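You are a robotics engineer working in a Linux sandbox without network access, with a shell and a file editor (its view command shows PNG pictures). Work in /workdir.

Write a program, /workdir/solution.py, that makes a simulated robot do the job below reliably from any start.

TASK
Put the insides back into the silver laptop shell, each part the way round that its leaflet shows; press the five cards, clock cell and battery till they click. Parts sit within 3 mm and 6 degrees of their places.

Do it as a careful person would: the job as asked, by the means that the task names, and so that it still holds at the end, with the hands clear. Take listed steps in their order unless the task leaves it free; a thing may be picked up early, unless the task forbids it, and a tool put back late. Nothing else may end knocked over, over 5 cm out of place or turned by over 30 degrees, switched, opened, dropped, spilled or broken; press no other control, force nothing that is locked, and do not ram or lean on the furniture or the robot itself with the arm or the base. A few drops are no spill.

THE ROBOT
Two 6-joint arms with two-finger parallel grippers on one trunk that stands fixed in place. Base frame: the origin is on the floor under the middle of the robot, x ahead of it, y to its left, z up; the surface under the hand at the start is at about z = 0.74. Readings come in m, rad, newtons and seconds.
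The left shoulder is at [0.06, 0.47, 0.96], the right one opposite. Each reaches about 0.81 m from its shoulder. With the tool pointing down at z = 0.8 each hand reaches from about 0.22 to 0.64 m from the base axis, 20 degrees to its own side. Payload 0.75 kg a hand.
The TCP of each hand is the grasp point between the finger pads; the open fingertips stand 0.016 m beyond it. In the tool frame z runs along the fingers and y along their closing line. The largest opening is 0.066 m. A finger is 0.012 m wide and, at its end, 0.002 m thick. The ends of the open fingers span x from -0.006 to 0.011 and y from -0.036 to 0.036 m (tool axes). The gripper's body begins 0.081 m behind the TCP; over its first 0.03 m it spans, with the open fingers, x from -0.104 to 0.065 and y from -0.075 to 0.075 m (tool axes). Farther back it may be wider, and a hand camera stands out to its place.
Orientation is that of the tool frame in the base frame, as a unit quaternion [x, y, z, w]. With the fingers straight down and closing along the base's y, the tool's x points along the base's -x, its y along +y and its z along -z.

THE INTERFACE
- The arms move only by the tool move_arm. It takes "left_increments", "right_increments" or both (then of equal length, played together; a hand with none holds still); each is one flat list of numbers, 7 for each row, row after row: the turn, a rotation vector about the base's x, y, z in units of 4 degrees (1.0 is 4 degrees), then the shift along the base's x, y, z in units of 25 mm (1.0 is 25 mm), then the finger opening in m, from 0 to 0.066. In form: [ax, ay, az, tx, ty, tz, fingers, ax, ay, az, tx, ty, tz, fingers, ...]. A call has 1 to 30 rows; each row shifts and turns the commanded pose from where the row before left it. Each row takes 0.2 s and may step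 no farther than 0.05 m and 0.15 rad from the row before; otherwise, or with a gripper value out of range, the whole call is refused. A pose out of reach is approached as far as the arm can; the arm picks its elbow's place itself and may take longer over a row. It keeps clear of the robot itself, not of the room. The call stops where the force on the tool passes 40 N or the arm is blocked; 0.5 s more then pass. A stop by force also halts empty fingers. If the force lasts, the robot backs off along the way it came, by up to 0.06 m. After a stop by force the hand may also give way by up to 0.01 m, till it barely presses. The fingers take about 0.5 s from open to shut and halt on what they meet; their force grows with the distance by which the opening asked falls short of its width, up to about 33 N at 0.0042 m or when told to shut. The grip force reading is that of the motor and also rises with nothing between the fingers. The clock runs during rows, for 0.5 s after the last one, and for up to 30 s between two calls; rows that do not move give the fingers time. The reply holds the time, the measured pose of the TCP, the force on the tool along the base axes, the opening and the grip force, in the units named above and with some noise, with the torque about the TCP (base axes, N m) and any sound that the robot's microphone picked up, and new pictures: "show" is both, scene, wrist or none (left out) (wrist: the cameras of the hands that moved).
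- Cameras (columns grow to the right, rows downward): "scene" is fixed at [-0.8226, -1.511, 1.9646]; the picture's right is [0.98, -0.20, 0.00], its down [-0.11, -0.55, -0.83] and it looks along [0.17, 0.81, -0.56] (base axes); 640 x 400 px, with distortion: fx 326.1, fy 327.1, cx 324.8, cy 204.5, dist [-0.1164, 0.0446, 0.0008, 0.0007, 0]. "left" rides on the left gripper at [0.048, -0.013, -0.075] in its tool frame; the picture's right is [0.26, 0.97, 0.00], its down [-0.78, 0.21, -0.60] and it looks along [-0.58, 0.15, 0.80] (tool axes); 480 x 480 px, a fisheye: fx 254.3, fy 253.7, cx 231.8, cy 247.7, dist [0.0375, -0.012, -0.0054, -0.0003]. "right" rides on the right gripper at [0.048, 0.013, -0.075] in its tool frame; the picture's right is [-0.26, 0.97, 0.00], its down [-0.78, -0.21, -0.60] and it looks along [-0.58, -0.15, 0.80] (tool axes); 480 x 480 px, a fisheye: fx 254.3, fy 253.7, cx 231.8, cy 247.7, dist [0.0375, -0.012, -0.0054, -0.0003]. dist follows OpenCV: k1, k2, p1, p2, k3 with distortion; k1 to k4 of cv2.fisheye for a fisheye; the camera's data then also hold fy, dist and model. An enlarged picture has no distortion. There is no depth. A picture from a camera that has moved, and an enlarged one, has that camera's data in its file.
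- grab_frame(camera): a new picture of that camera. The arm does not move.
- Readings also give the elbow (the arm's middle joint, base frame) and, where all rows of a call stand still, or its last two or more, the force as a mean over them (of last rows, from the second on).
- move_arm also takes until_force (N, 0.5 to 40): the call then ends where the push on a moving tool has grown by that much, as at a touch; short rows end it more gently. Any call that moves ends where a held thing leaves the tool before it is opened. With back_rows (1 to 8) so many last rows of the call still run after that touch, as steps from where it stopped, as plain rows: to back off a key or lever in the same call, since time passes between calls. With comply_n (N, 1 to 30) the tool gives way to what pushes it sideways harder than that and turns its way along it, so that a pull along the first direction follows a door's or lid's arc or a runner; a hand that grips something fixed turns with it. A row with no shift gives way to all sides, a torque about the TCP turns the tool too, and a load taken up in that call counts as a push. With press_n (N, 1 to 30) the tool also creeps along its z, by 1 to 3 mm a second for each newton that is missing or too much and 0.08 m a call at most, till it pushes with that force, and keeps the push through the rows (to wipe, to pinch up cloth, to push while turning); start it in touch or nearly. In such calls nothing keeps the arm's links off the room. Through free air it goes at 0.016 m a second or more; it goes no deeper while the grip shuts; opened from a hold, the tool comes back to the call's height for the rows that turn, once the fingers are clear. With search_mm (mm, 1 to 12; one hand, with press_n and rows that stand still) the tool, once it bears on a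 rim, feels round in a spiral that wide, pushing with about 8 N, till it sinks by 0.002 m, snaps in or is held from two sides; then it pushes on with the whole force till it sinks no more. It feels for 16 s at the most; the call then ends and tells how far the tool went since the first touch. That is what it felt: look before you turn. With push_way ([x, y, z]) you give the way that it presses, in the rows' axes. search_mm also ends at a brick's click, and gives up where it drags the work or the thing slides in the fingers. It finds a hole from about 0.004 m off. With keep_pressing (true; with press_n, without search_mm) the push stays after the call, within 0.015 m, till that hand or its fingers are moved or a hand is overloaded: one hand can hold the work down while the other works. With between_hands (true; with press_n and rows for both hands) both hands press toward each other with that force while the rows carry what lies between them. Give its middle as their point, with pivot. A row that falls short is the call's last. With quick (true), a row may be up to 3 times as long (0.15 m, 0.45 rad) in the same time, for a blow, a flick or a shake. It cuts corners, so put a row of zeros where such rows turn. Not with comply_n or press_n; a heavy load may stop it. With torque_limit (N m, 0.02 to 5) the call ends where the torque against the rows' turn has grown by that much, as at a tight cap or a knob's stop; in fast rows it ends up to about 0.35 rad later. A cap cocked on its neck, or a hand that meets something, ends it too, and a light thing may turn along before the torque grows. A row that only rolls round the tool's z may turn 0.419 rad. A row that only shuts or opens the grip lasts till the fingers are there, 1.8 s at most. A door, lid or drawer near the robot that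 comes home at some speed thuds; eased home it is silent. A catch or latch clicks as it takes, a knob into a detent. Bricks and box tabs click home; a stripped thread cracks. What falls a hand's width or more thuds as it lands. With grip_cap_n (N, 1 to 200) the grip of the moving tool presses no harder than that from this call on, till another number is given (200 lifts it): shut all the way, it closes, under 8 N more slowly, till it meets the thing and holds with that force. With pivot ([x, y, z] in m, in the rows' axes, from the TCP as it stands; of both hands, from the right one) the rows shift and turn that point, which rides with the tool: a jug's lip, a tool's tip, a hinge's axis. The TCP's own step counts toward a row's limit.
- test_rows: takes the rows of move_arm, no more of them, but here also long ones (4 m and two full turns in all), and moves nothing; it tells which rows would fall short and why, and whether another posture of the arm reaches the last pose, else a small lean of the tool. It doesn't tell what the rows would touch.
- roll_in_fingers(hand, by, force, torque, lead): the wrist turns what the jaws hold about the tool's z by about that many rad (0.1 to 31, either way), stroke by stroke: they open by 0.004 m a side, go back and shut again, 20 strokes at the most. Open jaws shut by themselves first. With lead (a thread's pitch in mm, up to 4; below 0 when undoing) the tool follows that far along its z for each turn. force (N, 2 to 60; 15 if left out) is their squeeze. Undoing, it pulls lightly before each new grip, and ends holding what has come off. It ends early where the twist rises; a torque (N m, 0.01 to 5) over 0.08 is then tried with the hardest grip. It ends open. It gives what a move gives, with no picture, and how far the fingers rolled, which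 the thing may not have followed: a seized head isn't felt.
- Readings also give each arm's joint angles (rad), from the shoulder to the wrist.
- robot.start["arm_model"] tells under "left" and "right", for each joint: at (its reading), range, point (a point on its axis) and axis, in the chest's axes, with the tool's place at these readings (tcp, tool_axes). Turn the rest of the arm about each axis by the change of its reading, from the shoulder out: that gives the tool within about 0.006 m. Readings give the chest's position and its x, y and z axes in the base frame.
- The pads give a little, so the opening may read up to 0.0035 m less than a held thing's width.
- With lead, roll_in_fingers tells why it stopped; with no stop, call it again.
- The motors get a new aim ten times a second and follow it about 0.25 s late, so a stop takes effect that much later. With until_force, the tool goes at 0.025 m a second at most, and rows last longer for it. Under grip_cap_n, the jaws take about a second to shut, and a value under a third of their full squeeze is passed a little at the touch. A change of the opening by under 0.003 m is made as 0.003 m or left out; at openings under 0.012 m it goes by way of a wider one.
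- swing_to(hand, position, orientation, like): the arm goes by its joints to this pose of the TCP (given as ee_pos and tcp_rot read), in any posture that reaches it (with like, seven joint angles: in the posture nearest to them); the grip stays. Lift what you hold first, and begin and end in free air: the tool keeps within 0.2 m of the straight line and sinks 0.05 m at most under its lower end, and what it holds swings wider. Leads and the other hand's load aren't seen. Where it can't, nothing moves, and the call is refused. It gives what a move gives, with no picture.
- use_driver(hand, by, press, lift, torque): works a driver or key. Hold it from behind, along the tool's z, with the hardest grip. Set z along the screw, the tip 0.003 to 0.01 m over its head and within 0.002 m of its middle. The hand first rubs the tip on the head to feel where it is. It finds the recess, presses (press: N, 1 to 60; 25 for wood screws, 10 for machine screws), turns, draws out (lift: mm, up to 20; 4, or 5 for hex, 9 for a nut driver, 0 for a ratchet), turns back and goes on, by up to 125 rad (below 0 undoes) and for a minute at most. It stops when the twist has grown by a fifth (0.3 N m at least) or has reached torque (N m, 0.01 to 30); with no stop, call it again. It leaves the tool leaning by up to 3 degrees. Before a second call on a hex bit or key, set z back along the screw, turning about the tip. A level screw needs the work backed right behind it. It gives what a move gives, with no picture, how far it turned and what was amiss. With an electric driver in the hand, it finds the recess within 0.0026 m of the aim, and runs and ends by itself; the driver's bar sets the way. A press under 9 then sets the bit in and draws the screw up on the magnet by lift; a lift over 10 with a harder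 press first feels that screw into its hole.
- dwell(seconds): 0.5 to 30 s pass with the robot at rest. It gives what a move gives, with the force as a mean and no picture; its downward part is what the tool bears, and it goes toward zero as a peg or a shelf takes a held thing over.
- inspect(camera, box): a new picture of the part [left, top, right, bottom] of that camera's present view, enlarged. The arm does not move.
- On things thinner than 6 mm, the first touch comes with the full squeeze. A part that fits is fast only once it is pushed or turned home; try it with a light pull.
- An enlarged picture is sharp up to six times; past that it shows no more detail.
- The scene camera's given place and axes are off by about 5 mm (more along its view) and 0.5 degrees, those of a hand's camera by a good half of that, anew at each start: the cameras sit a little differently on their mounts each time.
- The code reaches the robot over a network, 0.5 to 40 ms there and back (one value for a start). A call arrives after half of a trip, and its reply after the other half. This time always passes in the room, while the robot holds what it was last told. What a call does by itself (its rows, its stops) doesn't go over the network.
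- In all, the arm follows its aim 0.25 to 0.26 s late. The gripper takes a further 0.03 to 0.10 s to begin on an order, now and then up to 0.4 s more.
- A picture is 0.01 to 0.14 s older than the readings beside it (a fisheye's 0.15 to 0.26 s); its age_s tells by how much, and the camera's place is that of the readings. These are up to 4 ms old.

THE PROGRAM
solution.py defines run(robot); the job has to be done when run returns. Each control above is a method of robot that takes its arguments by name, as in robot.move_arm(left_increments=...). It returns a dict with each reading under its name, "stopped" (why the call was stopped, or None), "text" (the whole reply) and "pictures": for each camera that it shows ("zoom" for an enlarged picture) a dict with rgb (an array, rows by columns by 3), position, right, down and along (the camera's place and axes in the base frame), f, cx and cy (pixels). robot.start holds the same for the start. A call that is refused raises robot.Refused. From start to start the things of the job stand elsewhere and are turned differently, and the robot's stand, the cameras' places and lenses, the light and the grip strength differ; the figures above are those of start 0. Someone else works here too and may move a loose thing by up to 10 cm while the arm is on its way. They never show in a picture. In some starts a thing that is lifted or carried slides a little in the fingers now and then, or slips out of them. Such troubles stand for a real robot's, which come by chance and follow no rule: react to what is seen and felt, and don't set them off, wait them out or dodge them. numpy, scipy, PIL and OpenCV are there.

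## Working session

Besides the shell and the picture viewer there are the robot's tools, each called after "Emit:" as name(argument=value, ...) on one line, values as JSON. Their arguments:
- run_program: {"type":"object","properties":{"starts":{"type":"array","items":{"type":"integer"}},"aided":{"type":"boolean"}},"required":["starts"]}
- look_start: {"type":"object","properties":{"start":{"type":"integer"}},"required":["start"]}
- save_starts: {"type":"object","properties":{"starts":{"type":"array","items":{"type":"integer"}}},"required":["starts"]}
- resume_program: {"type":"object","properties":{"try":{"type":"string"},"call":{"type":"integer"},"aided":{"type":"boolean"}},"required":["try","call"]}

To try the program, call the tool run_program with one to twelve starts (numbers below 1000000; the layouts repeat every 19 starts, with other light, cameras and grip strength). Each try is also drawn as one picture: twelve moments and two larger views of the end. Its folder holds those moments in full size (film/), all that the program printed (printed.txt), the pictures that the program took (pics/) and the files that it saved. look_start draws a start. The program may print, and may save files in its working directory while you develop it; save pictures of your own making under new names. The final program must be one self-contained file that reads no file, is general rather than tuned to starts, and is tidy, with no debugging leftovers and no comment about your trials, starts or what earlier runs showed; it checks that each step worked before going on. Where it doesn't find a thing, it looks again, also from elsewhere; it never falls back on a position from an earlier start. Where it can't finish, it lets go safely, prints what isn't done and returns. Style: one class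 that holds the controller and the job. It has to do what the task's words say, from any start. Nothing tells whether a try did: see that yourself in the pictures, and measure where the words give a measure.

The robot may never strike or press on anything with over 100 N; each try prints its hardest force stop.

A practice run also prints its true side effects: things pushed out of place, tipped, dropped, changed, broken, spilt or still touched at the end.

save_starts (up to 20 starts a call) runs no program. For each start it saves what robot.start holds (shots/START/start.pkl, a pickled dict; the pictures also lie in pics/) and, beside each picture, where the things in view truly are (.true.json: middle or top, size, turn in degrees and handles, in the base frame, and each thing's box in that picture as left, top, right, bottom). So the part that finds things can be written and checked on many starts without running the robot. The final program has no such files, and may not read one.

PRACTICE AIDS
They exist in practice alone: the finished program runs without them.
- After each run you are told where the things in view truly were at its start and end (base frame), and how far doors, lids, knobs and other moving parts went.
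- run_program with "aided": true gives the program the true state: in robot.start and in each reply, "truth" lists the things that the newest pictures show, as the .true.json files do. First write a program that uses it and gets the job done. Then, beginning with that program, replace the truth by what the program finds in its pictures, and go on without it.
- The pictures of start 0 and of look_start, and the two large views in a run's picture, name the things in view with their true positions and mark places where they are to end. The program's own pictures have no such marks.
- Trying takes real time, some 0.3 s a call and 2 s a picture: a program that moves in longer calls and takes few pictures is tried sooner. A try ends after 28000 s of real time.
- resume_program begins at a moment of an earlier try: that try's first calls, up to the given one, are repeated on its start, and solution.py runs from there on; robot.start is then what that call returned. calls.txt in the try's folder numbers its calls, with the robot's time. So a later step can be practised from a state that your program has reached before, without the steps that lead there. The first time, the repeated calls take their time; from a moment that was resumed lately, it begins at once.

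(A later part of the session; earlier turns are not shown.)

```bash
cd /workdir; cat src/m_motion.py src/n_look.py src/o_find.py
```

```text
WIDEST = .066
TABLE = .74
TIP = pose((.003, 0, .0165))
LENS = {'left': np.array([.045, -.013, -.0915]), 'right': np.array([.045, .013, -.0915])}
LANDMARKS = MM * np.array([(-115, 80, 8), (110, 85, 8), (-115, -25, 8), (135, -90, 8), (55, -80, 8), (45, 45, 8), (-80, -95, 8)])
POSTURES = (0, 5), (0, -20), (0, 42), (70, 18), (140, -8), (-70, 30), (-140, -8), (0, 30), (35, 42)
ERROR_SPREAD = np.r_[np.tile([.02, .01, .01, .04, .04, .04, .003, .003, .003, .006, .006, .006], 2), .1, .1, .001, .0002, .0002, .2]
SWEEP = (.29, .13), (.48, .11), (.67, .11), (.67, .32), (.48, .32), (.29, .32), (.29, .53), (.48, .53), (.67, .53)
# Points of the gripper, and the heights over which each of them may pass behind the face of the robot's stand.
BULK = MM * np.array([(x, j * y, z) for x, y, z in ((-107, 75, -97), (62, 75, -97), (-60, 100, -100), (60, 100, -100), (-45, 89, -65),
                                                    (45, 89, -65), (-60, 0, -50), (58, 0, -50), (0, 30, 0)) for j in SIDES])
STAND, OVER_STAND = .153, np.repeat([.835, .93], [8, 10])
PARKED = {hand: pose((.3, SHOULDER[hand][1], .93), tool_axes(0)) for hand in HANDS}


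class LaptopAssembler:
    """Puts the parts back into the laptop. A step that does not work out raises a RuntimeError and is tried anew."""

    def __init__(self, robot):
        self.robot = robot
        self.reading = robot.start
        self.troubles = RuntimeError, ValueError, cv2.error, robot.Refused
        self.offsets = {hand: np.zeros(6) for hand in HANDS}
        self.mount = {hand: np.eye(4) for hand in HANDS}
        self.optics = {hand: (picture['f'], (picture['cx'], picture['cy']), self.lens(hand, picture))
                       for hand in HANDS for picture in [robot.start['pictures'][hand]]}
        self.table = TABLE
        self.shell = SimpleNamespace(kind='shell', solids=SHAPES['shell'], pose=None)
        self.parts = []
        for kind, base, x, y, z, yaw in STEPS:
            base = next(thing for thing in (self.shell, *self.parts) if thing.kind == base)
            self.parts.append(SimpleNamespace(kind=kind, solids=SHAPES[kind], pose=None, base=base, placed=False, clicked=False,
                                              trouble='its turn did not come', lying=None,
                                              home=flat(x * MM, y * MM, z * MM, yaw * DEG)))
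        self.clutter = []
        self.mat = None
        self.clicks = 0
        self.held = {hand: None for hand in HANDS}
        self.light = {hand: 0 for hand in HANDS}
        self.blur = {hand: 5 * MM for hand in HANDS}
        self.opening = {hand: WIDEST for hand in HANDS}
        self.aim = {hand: self.joints(hand) + slack(hand, self.joints(hand))[0] for hand in HANDS}

    # Moving. All poses are those of the point between the fingertips.

    def joints(self, hand):
        rough = np.array(self.reading[hand + '_joint angles'])[[0, 1, 3, 4, 5, 6]] * MIRROR[hand]
        tool = pose(self.reading[hand + '_ee_pos'], Rotation.from_quat(self.reading[hand + '_tcp_rot']).as_matrix())
        fine = backward(hand, tool, rough)
        return fine if np.abs(fine - rough).max() < .03 else rough

    def tip(self, hand):
        return forward(hand, self.joints(hand) + self.offsets[hand])[0] @ TIP

    def solve(self, hand, tip, near=None):
        return backward(hand, tip @ inverse(TIP), near) - self.offsets[hand]

    def line(self, hand, goals, pace, start=None, near=None):
        """Joint angles along straight lines through the goals, one set for each row."""
        start, path = (self.tip(hand), [self.joints(hand)]) if start is None else (start, [near])
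        for goal in goals:
            step = difference(goal, start)
            count = int(max(norm(step[:3]) / pace, norm(step[3:]) / min(.11, 10 * pace))) + 1
            for share in np.arange(1, count + 1) / count:
                path.append(self.solve(hand, nudged(start, step * share), path[-1]))
                if np.isnan(path[-1]).any():
                    raise RuntimeError('out of reach')
            start = goal
        return path[1:]

    def play(self, hand, path, push=None, opening=None, wait=0, free=True, **options):
        """Follows joint angles, aiming ahead by the joints' sag and friction and by the force to push with."""
        if opening is not None:
            self.opening[hand] = float(np.clip(opening, 0, WIDEST))
        start = before = self.joints(hand)
        sense, aims = np.zeros(6), []
        for q, force in zip(path, np.broadcast_to(np.zeros(3) if push is None else push, (len(path), 3))):
            sense = np.clip(sense + (q - before) / .0007, -1, 1)
            sag, band = slack(hand, q)
            aims.append(q + sag + band * sense + force @ forward(hand, q)[1][:3] / STIFFNESS)
            before = q
        stopped = self.send(hand, aims + [aims[-1] if aims else self.aim[hand]] * wait, options)
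        q = self.joints(hand)
        sag, band = slack(hand, q)
        if free and not stopped:
            slid = (q - start) * sense > .0015
            lead = self.aim[hand] - q - sag
            self.aim[hand] = self.aim[hand] + .7 * (np.where(slid, band * sense, np.clip(lead, -band, band)) - lead)
        return stopped

    def send(self, hand, aims, options):
        rows, before = [], forward(hand, self.aim[hand])[0]
        for aim in aims:
            after = forward(hand, aim)[0]
            step = difference(after, before)
            count = int(max(norm(step[:3]) / .048, norm(step[3:]) / .145)) + 1
            rows += [[*step[3:] / count / (4 * DEG), *step[:3] / count / .025, self.opening[hand]]] * count
            before = after
        for first in range(0, len(rows), 30):
            increments = [float(value) for row in rows[first:first + 30] for value in row]
            self.reading = self.robot.move_arm(**{hand + '_increments': increments}, **options)
            self.clicks += any(sound in self.reading['text'] for sound in ('snap', 'click'))
            if self.reading['stopped']:
                self.aim[hand] = self.joints(hand)
                if self.held[hand] and 'left the tool' in self.reading['stopped']:
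                    self.lose(hand)
                return self.reading['stopped']
        self.aim[hand] = aims[-1]

    def move(self, hand, *goals, pace=.02, **options):
        return self.play(hand, self.line(hand, goals, pace), **options)

    def steering(self, hand, goal):
        """What the held part, or else the fingertips, lack to a goal in x, y, z and turn, and the joint steps for each of these.
        The shoulder does the upright part, and the wrist, which has the least friction, the rest."""
        place = self.tip(hand) @ self.held[hand].place if self.held[hand] else self.tip(hand)
        tool, jacobian = forward(hand, self.joints(hand) + self.offsets[hand])
        jacobian[:3] += np.cross(jacobian[3:].T, (place - tool)[:3, 3]).T
        steps, rows = np.eye(6)[:, [1, 3, 4, 5]], [0, 1, 2, 5]
        return difference(goal, place)[rows], steps @ np.linalg.inv((jacobian @ steps)[rows])

    def bearing(self, hand):
        """The upward force that the shoulder feels, its own friction included."""
        force = np.array(self.reading.get(hand + '_mean force', self.reading[hand + '_ft_force']))
        lever = apply(self.tip(hand), (0, 0, -HAND)) - SHOULDER[hand]
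        return force[2] - lever[2] * (force[:2] @ lever[:2]) / (lever[:2] @ lever[:2])

    def hover(self, hand, tip):
        """Comes down slowly to a pose; gives the bearing beyond which the hand can be taken to touch something."""
        self.move(hand, tip, pace=.004, wait=2)
        return self.bearing(hand) + 2.5

    def lower(self, hand, goal, stop, rim, touch):
        """Lets the hand down to a height over a goal, or till it touches, and gives the height reached.
        It is lined up with the goal by the time that it passes the height of a rim."""
        patience = 5
        for _ in range(40):
            miss, steps = self.steering(hand, goal)
            height = -miss[2]
            if height < stop + .4 * MM or self.bearing(hand) > touch:
                break
            sink = min(height - stop, max(1.1 * MM, (height - (rim if height > rim - 1.5 * MM else max(stop, 0))) / 2))
            if height < rim - 1.5 * MM and self.held[hand]:
                miss *= 0
            elif patience and rim < height < rim + 2.5 * MM and norm(miss[:2]) + .02 * abs(miss[3]) > .45 * MM:
                sink, patience = 0, patience - 1
            self.send(hand, [self.aim[hand] + steps @ (miss * (.7, .7, 0, .7) - (0, 0, sink, 0))] * 3, {})
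        return height

    def hop(self, hand, goal, rise):
        """Lifts the hand a little and leaves it ready to come down toward a goal."""
        miss, steps = self.steering(hand, goal)
        aim = self.aim[hand] + steps @ (miss * (1, 1, 0, 1) + (0, 0, rise, 0))
        over = aim + steps[:, 2] * 1.5 * MM - 2 * slack(hand, self.joints(hand))[1] * (0, 1, 0, 0, 0, 0)
        self.send(hand, [over, over, (over + aim) / 2, aim, aim, aim], {})

    def allowed(self, hand, tips, margin=.02):
        """Whether the arm reaches poses with its gripper clear of the table and of the robot's own stand."""
        bulk = apply(tips, BULK)
        return ((bulk[..., :4, 2].min(-1) > self.table + .028) & np.all((bulk[..., 0] > STAND) | (bulk[..., 2] > OVER_STAND), -1)
                & (leeway(self.solve(hand, tips)) > margin))

    def raised(self, hand, tip, height):
        """A pose with the hand and its load above a height, drawn in as far as the arm's reach needs."""
        hold = self.held[hand]
        lowest = np.vstack([*fingers(tip, self.opening[hand]), *([apply(tip @ hold.place, corners(hold.part.solids))] if hold else [])])
        inward = unit((SHOULDER[hand] - tip[:3, 3]) * (1, 1, 0))
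        for back in np.arange(0, .15, .005):
            goal = shifted(tip, UP * max(0, height - lowest[:, 2].min()) + inward * back)
            if leeway(self.solve(hand, goal)) > -.01:
                return goal
        return tip

    def arc(self, hand, start, goal, first, height):
        """Joint angles along a straight line above a height, with the wrist turning the way that its joints allow."""
        last = self.solve(hand, goal)
        if np.isnan(last).any():
            raise RuntimeError('out of reach')
        count = int(max(norm(goal[:3, 3] - start[:3, 3]) / .035, np.abs(last - first).max() / .12)) + 1
        path = []
        for share in np.arange(1, count + 1) / count:
            q = first + share * (last - first)
            axes = forward(hand, q + self.offsets[hand])[0][:3, :3]
            straight = self.solve(hand, self.raised(hand, pose(start[:3, 3] + share * (goal - start)[:3, 3], axes), height), q)
            path.append(straight if leeway(straight) > -.01 else q)
        return path

    def travel(self, hand, goal, **options):
        """Takes a hand to a pose, above everything on the table and with the other hand out of the way."""
        other = HANDS[hand == 'left']
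        if norm(self.tip(other)[:2, 3] - goal[:2, 3]) < .36 and norm(self.tip(other)[:3, 3] - PARKED[other][:3, 3]) > .05:
            self.travel(other, PARKED[other])
        start = self.tip(hand)
        step = difference(goal, start)
        if norm(step[:2]) < .012 and norm(step[3:]) < .15:
            return self.move(hand, goal, **options)
        route, hold = np.linspace(start[:2, 3], goal[:2, 3], 20), self.held[hand]
        reach = .12 + (norm(corners(hold.part.solids)).max() if hold else .08)
        height = max([self.table + (.042 if hold else .075)] + [
            apply(thing.pose, corners(thing.solids))[:, 2].max() + .018 for thing in self.things(*self.clutter)
            if norm(route - thing.pose[:2, 3]).min() < reach])
        first, last = (self.raised(hand, tip, height) for tip in (start, goal))
        path = self.line(hand, [first], .015) if first[2, 3] > start[2, 3] else []
        path += self.arc(hand, first, last, path[-1] if path else self.joints(hand), height)
        path += self.line(hand, [goal], .015, last, path[-1]) if last[2, 3] > goal[2, 3] else []
        if self.play(hand, path, **options):
            raise RuntimeError('the %s arm was stopped on its way' % hand)

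    # Looking.

    def lens(self, hand, picture):
        """The pose of a picture's camera relative to the fingertips, before calibration."""
        axes = np.transpose([picture['right'], picture['down'], picture['along']])
        return pose(LENS[hand], forward(hand, self.joints(hand))[0][:3, :3].T @ axes)

    def snapshot(self, hand, point, size):
        """An enlarged view round a point from where the hand is now."""
        (focal, centre, lens), tip = self.optics[hand], self.tip(hand)
        ray = apply(inverse(tip @ self.mount[hand] @ lens), point)
        half = np.clip(focal * np.arctan(size / 2 / norm(ray)), 45, 200)
        middle = centre + unit(ray[:2]) * focal * np.arctan2(norm(ray[:2]), ray[2])
        middle = np.clip(middle, half, 480 - half)
        picture = self.robot.inspect(camera=hand, box=[int(edge) for edge in (*(middle - half), *(middle + half))])['pictures']['zoom']
        joints, given = self.joints(hand), self.lens(hand, picture)
        view = make_view(picture, tip @ self.mount[hand] @ given, self.light[hand])
        view.hand, view.joints, view.given, view.point, self.light[hand] = hand, joints, given, point, view.light
        return hide(view, fingers(tip, self.reading[hand + '_finger_gap'], self.blur[hand]))

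    def look(self, point, size, hands=HANDS, distance=.12, wish=None, tilt=.15):
        """Moves a hand's camera over a point and takes a view. `wish` is a heading, from straight out, and a lean."""
        options = []
        for hand in hands:
            outward = np.arctan2(*(point - SHOULDER[hand])[1::-1])
            wished = tool_axes(outward + wish[0] * DEG, wish[1] * DEG) if wish else None
            for heading in outward + np.radians([0, 35, -35, 70, -70, 105, -105, 140, -140]):
                for lean in np.radians([-20, -8, 5, 18, 30, 42]):
                    axes = tool_axes(heading, lean)
                    ray = axes @ (-np.sin(tilt), 0, np.cos(tilt))
                    tip = point - axes @ LENS[hand] - ray * max(distance, size * .9)
                    tip = pose(tip + ray / ray[2] * max(0, self.table + .058 - tip[2]), axes)
                    if self.allowed(hand, tip, .05):
                        travel = norm(self.solve(hand, tip) - self.joints(hand))
                        options.append((norm(turn_vector(axes @ wished.T)) if wish else np.arccos(-ray[2]) + .1 * travel, hand, tip))
        if not options:
            raise RuntimeError('no place to look from')
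        _, hand, tip = min(options, key=lambda option: option[0])
        self.travel(hand, tip, wait=3, opening=WIDEST)
        return self.snapshot(hand, point, size)

    def find_shell(self, hand):
        """A first view of the whole shell, and the shell's pose in it."""
        for x, y in ((.39, .04), (.45, -.1), (.45, .18), (.3, 0)):
            point = np.array([x, y, self.table + .006])
            view = self.look(point, .42, [hand], tilt=.1)
            fits = [fit(SHAPES['shell'], flat(x, y, self.table, yaw + half), [view], [.02] * 3 + [.06] * 3, .025)
                    for _, x, y, yaw in search('shell', survey(view, point, .33, .003), 3) for half in (0, np.pi)]
            best = max(fits, key=lambda found: found.quality * found.count)
            if best.quality > .65 and best.count > 120:
                return view, best
        raise RuntimeError('the shell was not found')

    def calibrate(self):
        """Finds the shell, the joints' offsets and the cameras' mounts from views of the shell in many postures."""
        sightings, errors = [], np.zeros(30)
        for hand in HANDS:
            sightings.append(self.find_shell(hand))
            origin = self.shell.pose if hand != HANDS[0] else flat(*sightings[0][1].pose[:2, 3], TABLE, yaw_of(sightings[0][1].pose))
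            errors = self.adjust(sightings, errors * (np.arange(30) < 24), origin)
            marks = apply(self.shell.pose, LANDMARKS)
            marks = marks[np.argsort(norm(marks - SHOULDER[hand]))]
            for mark, wish in zip(marks[[1, 0, 2, 3, 0, 1, 0, 4, 2]], POSTURES):
                view = self.look(mark, .16, [hand], wish=wish)
                found = fit(SHAPES['shell'], self.shell.pose, [view], [.005] * 3 + [.02] * 3, 3 * MM + 2.5 * self.blur[hand])
                if found.quality > .65 and found.count > 80:
                    sightings.append((view, found))
                    errors = self.adjust(sightings, errors, origin)
                    self.blur[hand] = max(.5 * MM, .65 * self.blur[hand])
            if self.blur[hand] > .6 * MM:
                raise RuntimeError('the %s arm could not be calibrated' % hand)

    def adjust(self, sightings, errors, origin):
        """Solves for both arms' joint offsets and camera mounts and for the shell's shift from `origin`."""
        measured = []
        for view, found in sightings:
            camera = inverse(found.pose) @ view.camera
            focus = pose(camera[:3, 3] - camera[:3, 2] * camera[2, 3] / camera[2, 2])
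            lever = np.eye(6)
            lever[:3, 3:] = np.cross(focus[:3, 3], np.eye(3))
            spread = lever @ np.linalg.inv(found.information + np.eye(6)) @ lever.T + np.diag([.3 * MM] * 3 + [.0015] * 3) ** 2
            measured.append((view, inverse(camera) @ focus, inverse(focus), np.linalg.inv(np.linalg.cholesky(spread))))

        def unpack(values, hand):
            first, place = 12 * HANDS.index(hand), pose(LENS[hand])
            return values[first:first + 6], nudged(place, values[first + 6:first + 12]) @ inverse(place)

        def misses(values):
            arms, shell = {hand: unpack(values, hand) for hand in HANDS}, inverse(nudged(origin, values[24:]))
            return np.concatenate([values / ERROR_SPREAD] + [
                weight @ difference(back @ shell @ forward(view.hand, view.joints + arms[view.hand][0])[0] @ TIP
                                    @ arms[view.hand][1] @ view.given @ focus, np.eye(4))
                for view, focus, back, weight in measured])

        errors = least_squares(misses, errors, loss='soft_l1', f_scale=2, x_scale=.001, ftol=1e-4).x
        for hand in HANDS:
            self.offsets[hand], self.mount[hand] = unpack(errors, hand)
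        self.shell.pose = nudged(origin, errors[24:])
        self.table = self.shell.pose[2, 3]
        return errors

    # Finding the parts.

    def things(self, *without):
        """Everything that is known to lie on the table."""
        without = [*without, *(hold.part for hold in self.held.values() if hold)]
        return [thing for thing in (self.shell, *self.parts, *self.clutter)
                if thing.pose is not None and all(thing is not other for other in without)]

    def masked(self, views, part):
        """The views without what stands in front of a part, and without the brackets that could be taken for its edges."""
        low = corners(part.solids)[:, 2].min() + part.pose[2, 3]
        bodies = [apply(thing.pose, corners([solid])) for thing in self.things(part) for solid in thing.solids
                  if thing.pose[2, 3] > low + MM or thing.kind == 'hinge'
                  or thing is self.shell and solid.colour == part.solids[0].colour]
        return [hide(view, bodies) for view in views]

    def recognise(self, kind, guess, views, error, method=fit):
        """The best fit of a kind of part near a guess, whichever way round it lies."""
        doubt = doubts(kind, error, .004, .1 if kind == 'pipe' else .03, .1)
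        length, width, _ = np.ptp(corners(SHAPES[kind]), axis=0)
        turns = 1 if kind in EQUAL_TURNS or 'upright' in kind else 4 if abs(length - width) < .0045 else 2
        fits = [method(SHAPES[kind], guess @ flat(0, 0, 0, 2 * np.pi * k / turns), views, doubt, error) for k in range(turns)]
        return max(fits, key=lambda found: found.quality + .02 * (found is fits[0]))

    def spot(self, part, views):
        """Seeks a part in wide views, passing over the places where other parts are known to be."""
        candidates = [(*candidate, view) for view in views for candidate in search(part.kind, view.plan)]
        others = [other for other in self.things(part) if other.kind == part.kind or other.kind in THIN and part.kind in THIN]
        tried, best = [other.pose[:2, 3] for other in others], None
        for score, x, y, yaw, view in sorted(candidates, key=lambda candidate: -candidate[0]):
            if score < .33 or best and score < best.score or len(tried) > len(others) + 5:
                break
            if any(norm(spot - (x, y)) < .02 for spot in tried) or cv2.pointPolygonTest(self.mat, (x, y), True) < -.06:
                continue
            tried.append(np.array([x, y]))
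            point, eye = np.array([x, y, view.point[2]]), view.camera[:3, 3]
            near = sorted((other for other in views if np.abs(project(other, point) - 240).max() < 220),
                          key=lambda other: unit(point - other.camera[:3, 3])[2])[:3]
            under = self.surface(point, part)
            for z in (under, self.table + PEDESTAL) if part.kind in THIN and under > self.table else (under,):
                middle = eye + (point - eye) * (eye[2] - z - part.solids[0].high) / (eye[2] - point[2])
                found = self.recognise(part.kind, flat(*middle[:2], z, yaw), near, .005)
                found.score = score * min(1, found.quality / .75)
                if found.quality > .45 and (not best or (found.score, found.quality) > (best.score, best.quality)):
                    best = found
        if best and best.score > (.5 if part.kind == 'cell' else .36):
            part.pose = best.pose
            return True
        return False

    def surface(self, point, *without):
        """The height of whatever lies under a point."""
        heights = self.table + np.arange(0, .03, .001)
        free = clearance(np.array([[(*point[:2], z)] for z in heights]), self.things(*without)) > 0
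        return heights[np.argmax(free)]

    def overview(self, x, y):
        view = self.look(np.array([x, y, self.table + .008]), .38, [HANDS[int(y < 0)]], distance=.3, tilt=0)
        view.plan = survey(view, view.point, .19, .001)
        return view

    def sweep(self):
        """Looks over the whole table and finds the parts that are not in their places."""
        views = [self.overview(x, y * side) for side in SIDES for x, y in SWEEP]
        self.chart(views)
        loose = [part for part in self.parts if not part.placed and not part.lying]
        for part in loose:
            part.pose = None
        for part in sorted(loose, key=lambda part: -norm(corners(part.solids)).max()):
            self.spot(part, views)

    def chart(self, views):
        """Finds the mat, the pink pads and the leaflet."""
        step, origin = .004, np.array([.1, -.8])
        shares, total = np.zeros((2, 400, 400)), np.full((400, 400), 1e-9)
        for view in views:
            plan = survey(view, np.array([.9, 0, self.table]), .8, step)
            ground = np.dstack([*np.meshgrid(*(origin[:, None] + np.arange(400) * step)), np.full((400, 400), self.table)])
            weight = plan.seen * unit(ground - view.camera[:3, 3])[..., 2] ** 16
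            shares += weight * [plan.likeness['mat'], plan.likeness['pink']]
            total += weight

        def patches(mask, size):
            mask = cv2.morphologyEx(np.uint8(mask), cv2.MORPH_OPEN, np.ones((size, size)))
            outlines = cv2.findContours(mask, cv2.RETR_EXTERNAL, cv2.CHAIN_APPROX_SIMPLE)[0]
            return [origin + outline[:, 0] * step for outline in outlines if cv2.contourArea(outline) > 200]

        def thing(kind, outline, slabs):
            outline = cv2.convexHull(np.float32(outline))[:, 0] / MM
            solids = join(prism(outline + (back, 0), 0, high, 'white') for back, high in slabs)
            return SimpleNamespace(kind=kind, solids=solids, pose=flat(0, 0, self.table))

        mat, pink = shares / total > .35
        self.mat = cv2.convexHull(np.float32(np.vstack(patches(mat, 7))))
        inside = cv2.fillConvexPoly(np.zeros((400, 400), np.uint8), np.int32((self.mat - origin) / step), 1) > 0
        pink = cv2.morphologyEx(np.uint8(pink & inside), cv2.MORPH_CLOSE, np.ones((5, 5))) > 0
        high = PEDESTAL / MM if all(part.placed for part in self.parts if part.kind in THIN) else 5.5
        self.clutter = [thing('pad', cv2.boxPoints(cv2.minAreaRect(np.float32(outline))), [(0, high)]) for outline in patches(pink, 3)]
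        self.clutter += [thing('leaflet', outline, [(.3 * high - 12, high) for high in range(40, 360, 40)])
                         for outline in patches(inside & ~mat & ~pink & (total > 1e-6), 17) if outline[:, 0].min() > .6]
```

```bash
cd /workdir; cat src/p_plan.py src/q_handle.py
```

```text
    # Planning.

    def strain(self, hand, tips):
        """How awkward poses are for an arm and for its camera; infinite where it cannot take them."""
        above = flat(0, 0, .03) @ tips
        spare = np.minimum(leeway(self.solve(hand, tips)), leeway(self.solve(hand, above)) + .05)
        slant = np.arccos(tips[..., 2, :3] @ unit(LENS[hand]))
        cost = .08 / np.maximum(spare, .01) + np.square(np.maximum(0, slant / DEG - 40) / 15)
        return np.where((spare > .05) & (slant < 63 * DEG) & self.allowed(hand, tips), cost, np.inf)

    def crowding(self, part, place, options):
        """The cost of each grip on a part at a place, from the room that the fingers have there."""
        room = clearance(apply(place, options.points), self.things(part))
        return np.where(room > .1 * MM, .8 * MM / (np.maximum(room, 0) + .5 * MM), np.inf)

    def strains(self, places, options):
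        """The strain by place, hand and grip."""
        return np.stack([self.strain(hand, places[..., None, :, :] @ options.tips) for hand in HANDS], -2)

    def efforts(self, part, place, options):
        return self.strains(place, options) + self.crowding(part, place, options)

    def free_places(self, part):
        """Poses where a part could be put down for a while, on the mat or on the shell's floor."""
        spots = [(x, y, 0) for x in np.arange(-.45, .46, .03) for y in np.arange(-.33, .34, .03) if abs(x) > .2 or abs(y) > .14]
        spots += [(x, y, .004) for x in np.arange(-.16, .17, .02) for y in np.arange(-.093, .1, .0155)]
        spots = [spot for spot in spots for x, y, _ in [apply(self.shell.pose, spot)]
                 if .23 < x < .68 and cv2.pointPolygonTest(self.mat, (x, y), True) > .045]
        places = self.shell.pose @ np.array([flat(*spot, yaw * DEG) for spot in spots for yaw in range(0, 360, 30)])
        points = apply(places, footprint(part.solids, max(.008, norm(corners(part.solids)).max() / 5))) - UP * .02
        fittings = SimpleNamespace(solids=self.shell.solids[1:], pose=self.shell.pose)
        free = clearance(points, [fittings, *self.things(part, self.shell)]) > .007
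        return places[free & ((np.repeat(np.array(spots)[:, 2], 12) > 0) | (clearance(points, [self.shell]) > .007))]

    def tow_path(self, part, place):
        return np.array([nudged(part.pose, difference(place, part.pose) * share) for share in (.15, .4, .7, 1)])

    def tow_places(self, part):
        """Poses that a part can be dragged to in a straight line."""
        paths = np.array([self.tow_path(part, nudged(part.pose, (x, y, 0, 0, 0, yaw * DEG))) for x in np.arange(-.14, .03, .02)
                          for y in np.arange(-.18, .19, .03) for yaw in range(-60, 61, 15)])
        points = apply(paths, footprint(part.solids, .02)) - UP * .02
        return paths[clearance(points, self.things(part)).min(1) > .006, -1]

    def route(self, part, options, taking, rough=False):
        """The cheapest next leg of a part's way: a hand, a grip, and the place to put it down at (None for its own)."""
        homes = [part.home @ flat(0, 0, 0, yaw * DEG) for yaw in EQUAL_TURNS.get(part.kind, [0])]
        costs = taking + np.array([self.efforts(part, part.base.pose @ home, options) for home in homes]) + (np.inf if rough else 0)
        turned, hand, grip = np.unravel_index(costs.argmin(), costs.shape)
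        best = SimpleNamespace(cost=costs.min(), hand=HANDS[hand], grip=grip, relay=None, home=homes[turned])
        detour, towed = 6 if part.kind in THIN else 3, rough and part.kind in TOWING
        places = [] if best.cost < detour + 2 else self.tow_places(part) if towed else self.free_places(part)
        if len(places):
            later = grips(part.kind)
            giving = np.min([self.efforts(part, part.base.pose @ home, later) for home in homes], 0)
            giving = np.minimum(giving, 8 if rough and np.isfinite(giving).any() else np.inf) + later.costs
            hopes = np.concatenate([(self.strains(some, options) + taking).min((1, 2)) + (self.strains(some, later) + giving).min((1, 2))
                                    for some in np.array_split(places, len(places) // 40 + 1)])
            for count, index in enumerate(np.argsort(hopes)[:300]):
                if hopes[index] + detour >= best.cost or count > 20 and best.relay is not None:
                    break
                place = places[index]
                costs = taking + self.efforts(part, shifted(place, UP * 1.5 * MM * (part.kind in THIN)), options)
                cost = costs.min() + (self.efforts(part, place, later) + giving).min() + detour
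                if cost < best.cost:
                    hand, grip = np.unravel_index(costs.argmin(), costs.shape)
                    best = SimpleNamespace(cost=cost, hand=HANDS[hand], grip=grip, relay=place)
        best.tip, best.width, best.towed = options.tips[best.grip], options.widths[best.grip], towed
        return best

    def plan(self, part):
        """How to take a part and where to; a part that cannot be pinched well is first brought nearer with a rough grip."""
        for rough in (False, True):
            options = grips(part.kind, rough)
            taking = self.efforts(part, part.pose, options) + options.costs
            keep = np.flatnonzero(np.isfinite(taking).any(0))
            if len(keep):
                options = SimpleNamespace(**{key: values[keep] for key, values in vars(options).items()})
                leg = self.route(part, options, taking[:, keep], rough)
                if np.isfinite(leg.cost):
                    return leg
        raise RuntimeError('there is no way to take it and to put it in its place')

    # Taking parts and putting them down.

    def middle(self, part, place=None):
        return apply(part.pose if place is None else place, UP * part.solids[0].high)

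    def span(self, part):
        return .03 + 2 * norm(corners(part.solids)[:, :2]).max()

    def examine(self, part, wish=None):
        """Takes a close look at a part where it is thought to be; gives the view if it is there."""
        views = self.masked([self.look(self.middle(part), self.span(part) + .08 * bool(part.lying), wish=wish)], part)
        found = self.recognise(part.kind, part.pose, views, .005, refit)
        if found.quality > .55:
            self.update(part, found.pose)
            return views[0]

    def update(self, thing, place):
        """Notes a new pose of a thing, and of the parts that it holds."""
        change = place @ inverse(thing.pose)
        for part in [part for part in self.parts if part.base is thing and part.placed]:
            self.update(part, change @ part.pose)
        thing.pose = place

    def locate(self, part):
        """Finds a part: where it was last seen, else round about there, else anywhere on the table."""
        if part.pose is not None and (self.examine(part) or part.lying and self.examine(part, (60, 10))):
            return
        if part.lying:
            self.flatten(part, part.lying.pose)
        if part.pose is not None and self.spot(part, [self.overview(*part.pose[:2, 3])]) and self.examine(part):
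            return
        self.sweep()
        if part.pose is None or not self.examine(part):
            raise RuntimeError('it was not found')

    def pair_off(self, part):
        """Of two like parts that are both loose, gives each the place that is its own or, if they are alike, the nearer one."""
        twins = [other for other in self.parts if other.kind == part.kind and not other.placed and other.pose is not None]
        if len(twins) < 2:
            return
        if part.kind == 'hinge':
            swap = 0
            for wish in (0, 5), (70, 15), (-70, 15):
                for twin, sign in zip(twins, (1, -1)):
                    view = self.examine(twin, wish)
                    if view:
                        swap += sign * handedness(view, twin.pose)
                    else:
                        self.locate(twin)
                if abs(swap) > 4:
                    break
        else:
            first, second = ((twin.base.pose @ twin.home - twin.pose)[:2, 3] for twin in twins)
            apart = (twins[0].pose - twins[1].pose)[:2, 3]
            swap = -apart @ (first - second + apart) * (part.kind == 'speaker')
        if swap > 0:
            twins[0].pose, twins[1].pose = twins[1].pose, twins[0].pose

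    def follow_shell(self, point):
        """Measures the shell near a point; where it has moved far, finds it anew."""
        try:
            self.register(self.shell, [self.look(point, .24)])
        except RuntimeError:
            before = self.shell.pose
            view = self.look(before[:3, 3], .46)
            for _, x, y, yaw in search('shell', survey(view, view.point, .36, .003), 3):
                self.update(self.shell, flat(x, y, 0, wrap(2 * (yaw - yaw_of(before))) / 2) @ pose(UP * self.table, before[:3, :3]))
                with suppress(RuntimeError):
                    self.register(self.shell, [view])
                    return
            self.update(self.shell, before)

    def register(self, base, views):
        """Measures the shell or the board afresh near where the views look; gives its pose as it appears there."""
        focus = pose(apply(inverse(base.pose), views[0].point) * (1, 1, 0))
        solids = [SimpleNamespace(**{**vars(solid), 'outline': solid.outline - focus[:2, 3]}) for solid in base.solids]
        for error in (2 * MM, 8 * MM):
            found = fit(solids, base.pose @ focus, self.masked(views, base), [error, error, .0015, .006, .006, 6 * error], 2 * error)
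            if found.quality > .5 and found.count > 25:
                break
        else:
            raise RuntimeError('the %s is not where it was' % base.kind)
        change = inverse(base.pose @ focus) @ found.pose
        self.update(base, base.pose @ focus @ flat(*change[:2, 3], 0, yaw_of(change)) @ inverse(focus))
        return found.pose @ inverse(focus)

    def pinch(self, hand, part):
        self.play(hand, [], opening=0, wait=1, grip_cap_n=HANDLING[part.kind].squeeze)
        return self.reading[hand + '_finger_gap']

    def measure_hold(self, hand, error):
        """Looks how the held part lies in the fingers."""
        hold, tip = self.held[hand], self.tip(hand)
        view = self.snapshot(hand, self.middle(hold.part, tip @ hold.place), self.span(hold.part))
        found = refit(hold.part.solids, tip @ hold.place, [view], doubts(hold.part.kind, error, error, .08, .08), 2 * error)
        if found.quality > .45:
            hold.place = inverse(tip) @ found.pose
        elif not hold.part.lying:
            raise RuntimeError('it is not in the fingers as it should be')

    def pick(self, part, leg):
        hand = leg.hand
        gaps = np.minimum(leg.width + MM * np.array([14, 10, 7, 5, 3.5]), WIDEST)
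        rooms = clearance(apply(part.pose @ leg.tip, np.array([gripper(gap) for gap in gaps])) + UP * 2 * MM, self.things(part), 1.5 * MM)
        opening = max(gaps[rooms.argmax()], .012)
        depth = min(corners(part.solids)[:, 2].max() - leg.tip[2, 3], .014)
        self.travel(hand, shifted(part.pose @ leg.tip, UP * (depth + .014)), opening=opening, wait=3)
        view = self.snapshot(hand, self.middle(part), self.span(part))
        found = refit(part.solids, part.pose, self.masked([view], part), doubts(part.kind, .003, .002, .02, .04))
        if found.quality < .5:
            raise RuntimeError('it has moved')
        self.update(part, found.pose)
        goal = part.pose @ leg.tip
        touch = self.hover(hand, shifted(goal, UP * max(depth + .003, .006)))
        if self.lower(hand, goal, 0, depth if opening < leg.width + .006 else -2 * MM, touch) < -MM:
            self.hop(hand, goal, 3 * MM)
            self.lower(hand, goal, 0, -2 * MM, touch)
        gap = self.pinch(hand, part)
        if not leg.width - .008 < gap < leg.width + .005 or gap < .002:
            self.release(hand, opening)
            raise RuntimeError('the fingers missed it')
        place = inverse(self.tip(hand)) @ part.pose
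        place[1, 3] = inverse(leg.tip)[1, 3]
        self.held[hand], part.placed = SimpleNamespace(part=part, place=place, width=min(leg.width, gap + .0035)), False

    def lose(self, hand):
        hold, self.held[hand] = self.held[hand], None
        place = self.tip(hand) @ hold.place
        hold.part.pose = flat(*place[:2, 3], self.surface(place[:3, 3], hold.part), yaw_of(place))
        raise RuntimeError('it slipped out of the fingers')

    def release(self, hand, opening=None):
        """Opens the fingers a little and draws them up."""
        hold, self.held[hand] = self.held[hand], None
        if hold:
            hold.part.pose = self.tip(hand) @ hold.place
        self.play(hand, [], opening=opening or max(hold.width + .0035, .012), wait=2, grip_cap_n=200)
        tip = self.tip(hand)
        self.move(hand, shifted(tip, UP * .006), pace=.002)
        self.move(hand, self.raised(hand, self.tip(hand), tip[2, 3] + .03), pace=.01)

    def put_down(self, hand, place):
        self.travel(hand, shifted(place @ inverse(self.held[hand].place), UP * .012))
        self.lower(hand, place, -.01, 0, self.hover(hand, shifted(place @ inverse(self.held[hand].place), UP * .005)))
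        self.release(hand)

    def insert(self, hand, home):
        """Brings the held part over its place, lines the two up by sight and feels it in."""
        hold = self.held[hand]
        part, handling = hold.part, HANDLING[hold.part.kind]
        target, part.clicks = part.base.pose @ home, self.clicks
        self.travel(hand, shifted(target @ inverse(hold.place), UP * .026), wait=3)
        self.measure_hold(hand, .002)
        view = self.snapshot(hand, target[:3, 3], self.span(part) + .04)
        view = hide(view, [apply(self.tip(hand) @ hold.place, corners([solid])) for solid in part.solids])
        goal = self.register(part.base, [view]) @ home
        touch = self.hover(hand, shifted(goal @ inverse(hold.place), UP * (handling.rim + 4.5 * MM)))
        height = top = self.lower(hand, goal, -.004, handling.rim, touch)
        depth = handling.rim - handling.drop
        for count in range(1, 13):
            if height < handling.drop + .35 * depth or height < top - .7 * depth:
                break
            spot = nudged(goal, .3 * MM * np.sqrt(count) * np.array([np.cos(2.4 * count), np.sin(2.4 * count), 0, 0, 0, 0]))
            self.hop(hand, spot, 3.5 * MM)
            top, height = max(top, height), self.lower(hand, spot, -.004, height, touch)
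        if part.lying:
            self.lay_down(hand)
        else:
            self.release(hand)

    def inspect(self, part):
        """Looks at a part and at what it sits on; tells whether it is in its place."""
        views, miss = [], inverse(part.base.pose @ part.home) @ part.pose
        seats = [flat(0, 0, 0, yaw * DEG) for yaw in EQUAL_TURNS.get(part.kind, [0])]
        seat = min(seats, key=lambda seat: abs(yaw_of(inverse(seat) @ miss)))
        for wish in None, (90, 20):
            view = self.look(self.middle(part), self.span(part) + .03, wish=wish)
            local = self.register(part.base, [view])
            views += self.masked([view], part)
            views[-1].camera = inverse(local @ part.home) @ view.camera
            fits = [method(part.solids, guess, views, doubts(part.kind, .003, .003, .08, .08), .005)
                    for method, guess in ((fit, seat), (refit, miss))]
            found = max(fits, key=lambda found: found.quality * found.count)
            miss = found.pose if found.quality > .5 else miss
            askew = abs(yaw_of(inverse(seat) @ miss)) * (part.kind != 'cell')
            height = apply(miss, level(part.solids[0], 0))[:, 2].max()
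            part.placed = (found.quality > .5 and norm(miss[:2, 3]) < 1.8 * MM and askew < 4 * DEG
                           and height < (3.4 if part.kind in CLICKING else 2.4) * MM)
            if part.placed or found.quality > .75 and norm(miss[:2, 3]) > 4 * MM:
                break
        self.update(part, part.base.pose @ part.home @ (flat(*miss[:2, 3], 0, yaw_of(miss)) if part.placed else miss))
        return part.placed

    def fetch(self, part):
        """One leg of a part's way: takes it and puts it in its place or, failing that, somewhere better."""
        leg = self.plan(part)
        self.pick(part, leg)
        hand, hold = leg.hand, self.held[leg.hand]
        if leg.towed:
            self.move(hand, *flat(0, 0, .004) @ self.tow_path(part, leg.relay) @ inverse(hold.place), pace=.008)
            return self.release(hand)
        self.move(hand, shifted(self.tip(hand), UP * .02), pace=.005)
        self.measure_hold(hand, .003)
        options = ways(part.kind, [inverse(hold.place)], [hold.width], [0])
        leg = self.route(part, options, np.where(np.array(HANDS) == hand, 0, np.inf)[:, None])
        if not np.isfinite(leg.cost):
            self.put_down(hand, part.pose)
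        elif leg.relay is not None:
            self.put_down(hand, leg.relay)
        else:
            self.insert(hand, leg.home)
            self.inspect(part)

    def press(self, part):
        """Presses a part down with the shut fingers, harder and harder, until it clicks."""
        options = [part.pose @ pose(UP * corners(part.solids)[:, 2].max(), tool_axes(heading * DEG, lean * DEG))
                   for heading in range(0, 360, 30) for lean in range(-18, 49, 6)]
        tips = np.array([shifted(tip, UP * abs(tip[2, 0]) * 5 * MM) for tip in options])
        free = clearance(apply(tips, gripper(0)), self.things(part)) > 2 * MM
        costs = np.array([self.strain(hand, tips) + 4 * tips[:, 2, 0] ** 2 + np.where(free, 0, np.inf) for hand in HANDS])
        if not np.isfinite(costs).any():
            raise RuntimeError('it cannot be reached to press it')
        hand, tip = HANDS[costs.argmin() // len(tips)], tips[costs.argmin() % len(tips)]
        self.travel(hand, shifted(tip, UP * .02), opening=0, grip_cap_n=10)
        self.hover(hand, shifted(tip, UP * .003))
        for force in (8, 13, 19, 25, 30):
            stopped = self.send(hand, [self.aim[hand]] * 8, dict(press_n=force, push_way=[0, 0, -1]))
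            part.clicked = self.clicks > part.clicks
            if stopped or part.clicked:
                break
        self.move(hand, shifted(self.tip(hand), UP * .02), pace=.005)
        if not part.clicked:
            raise RuntimeError('it did not click')
```

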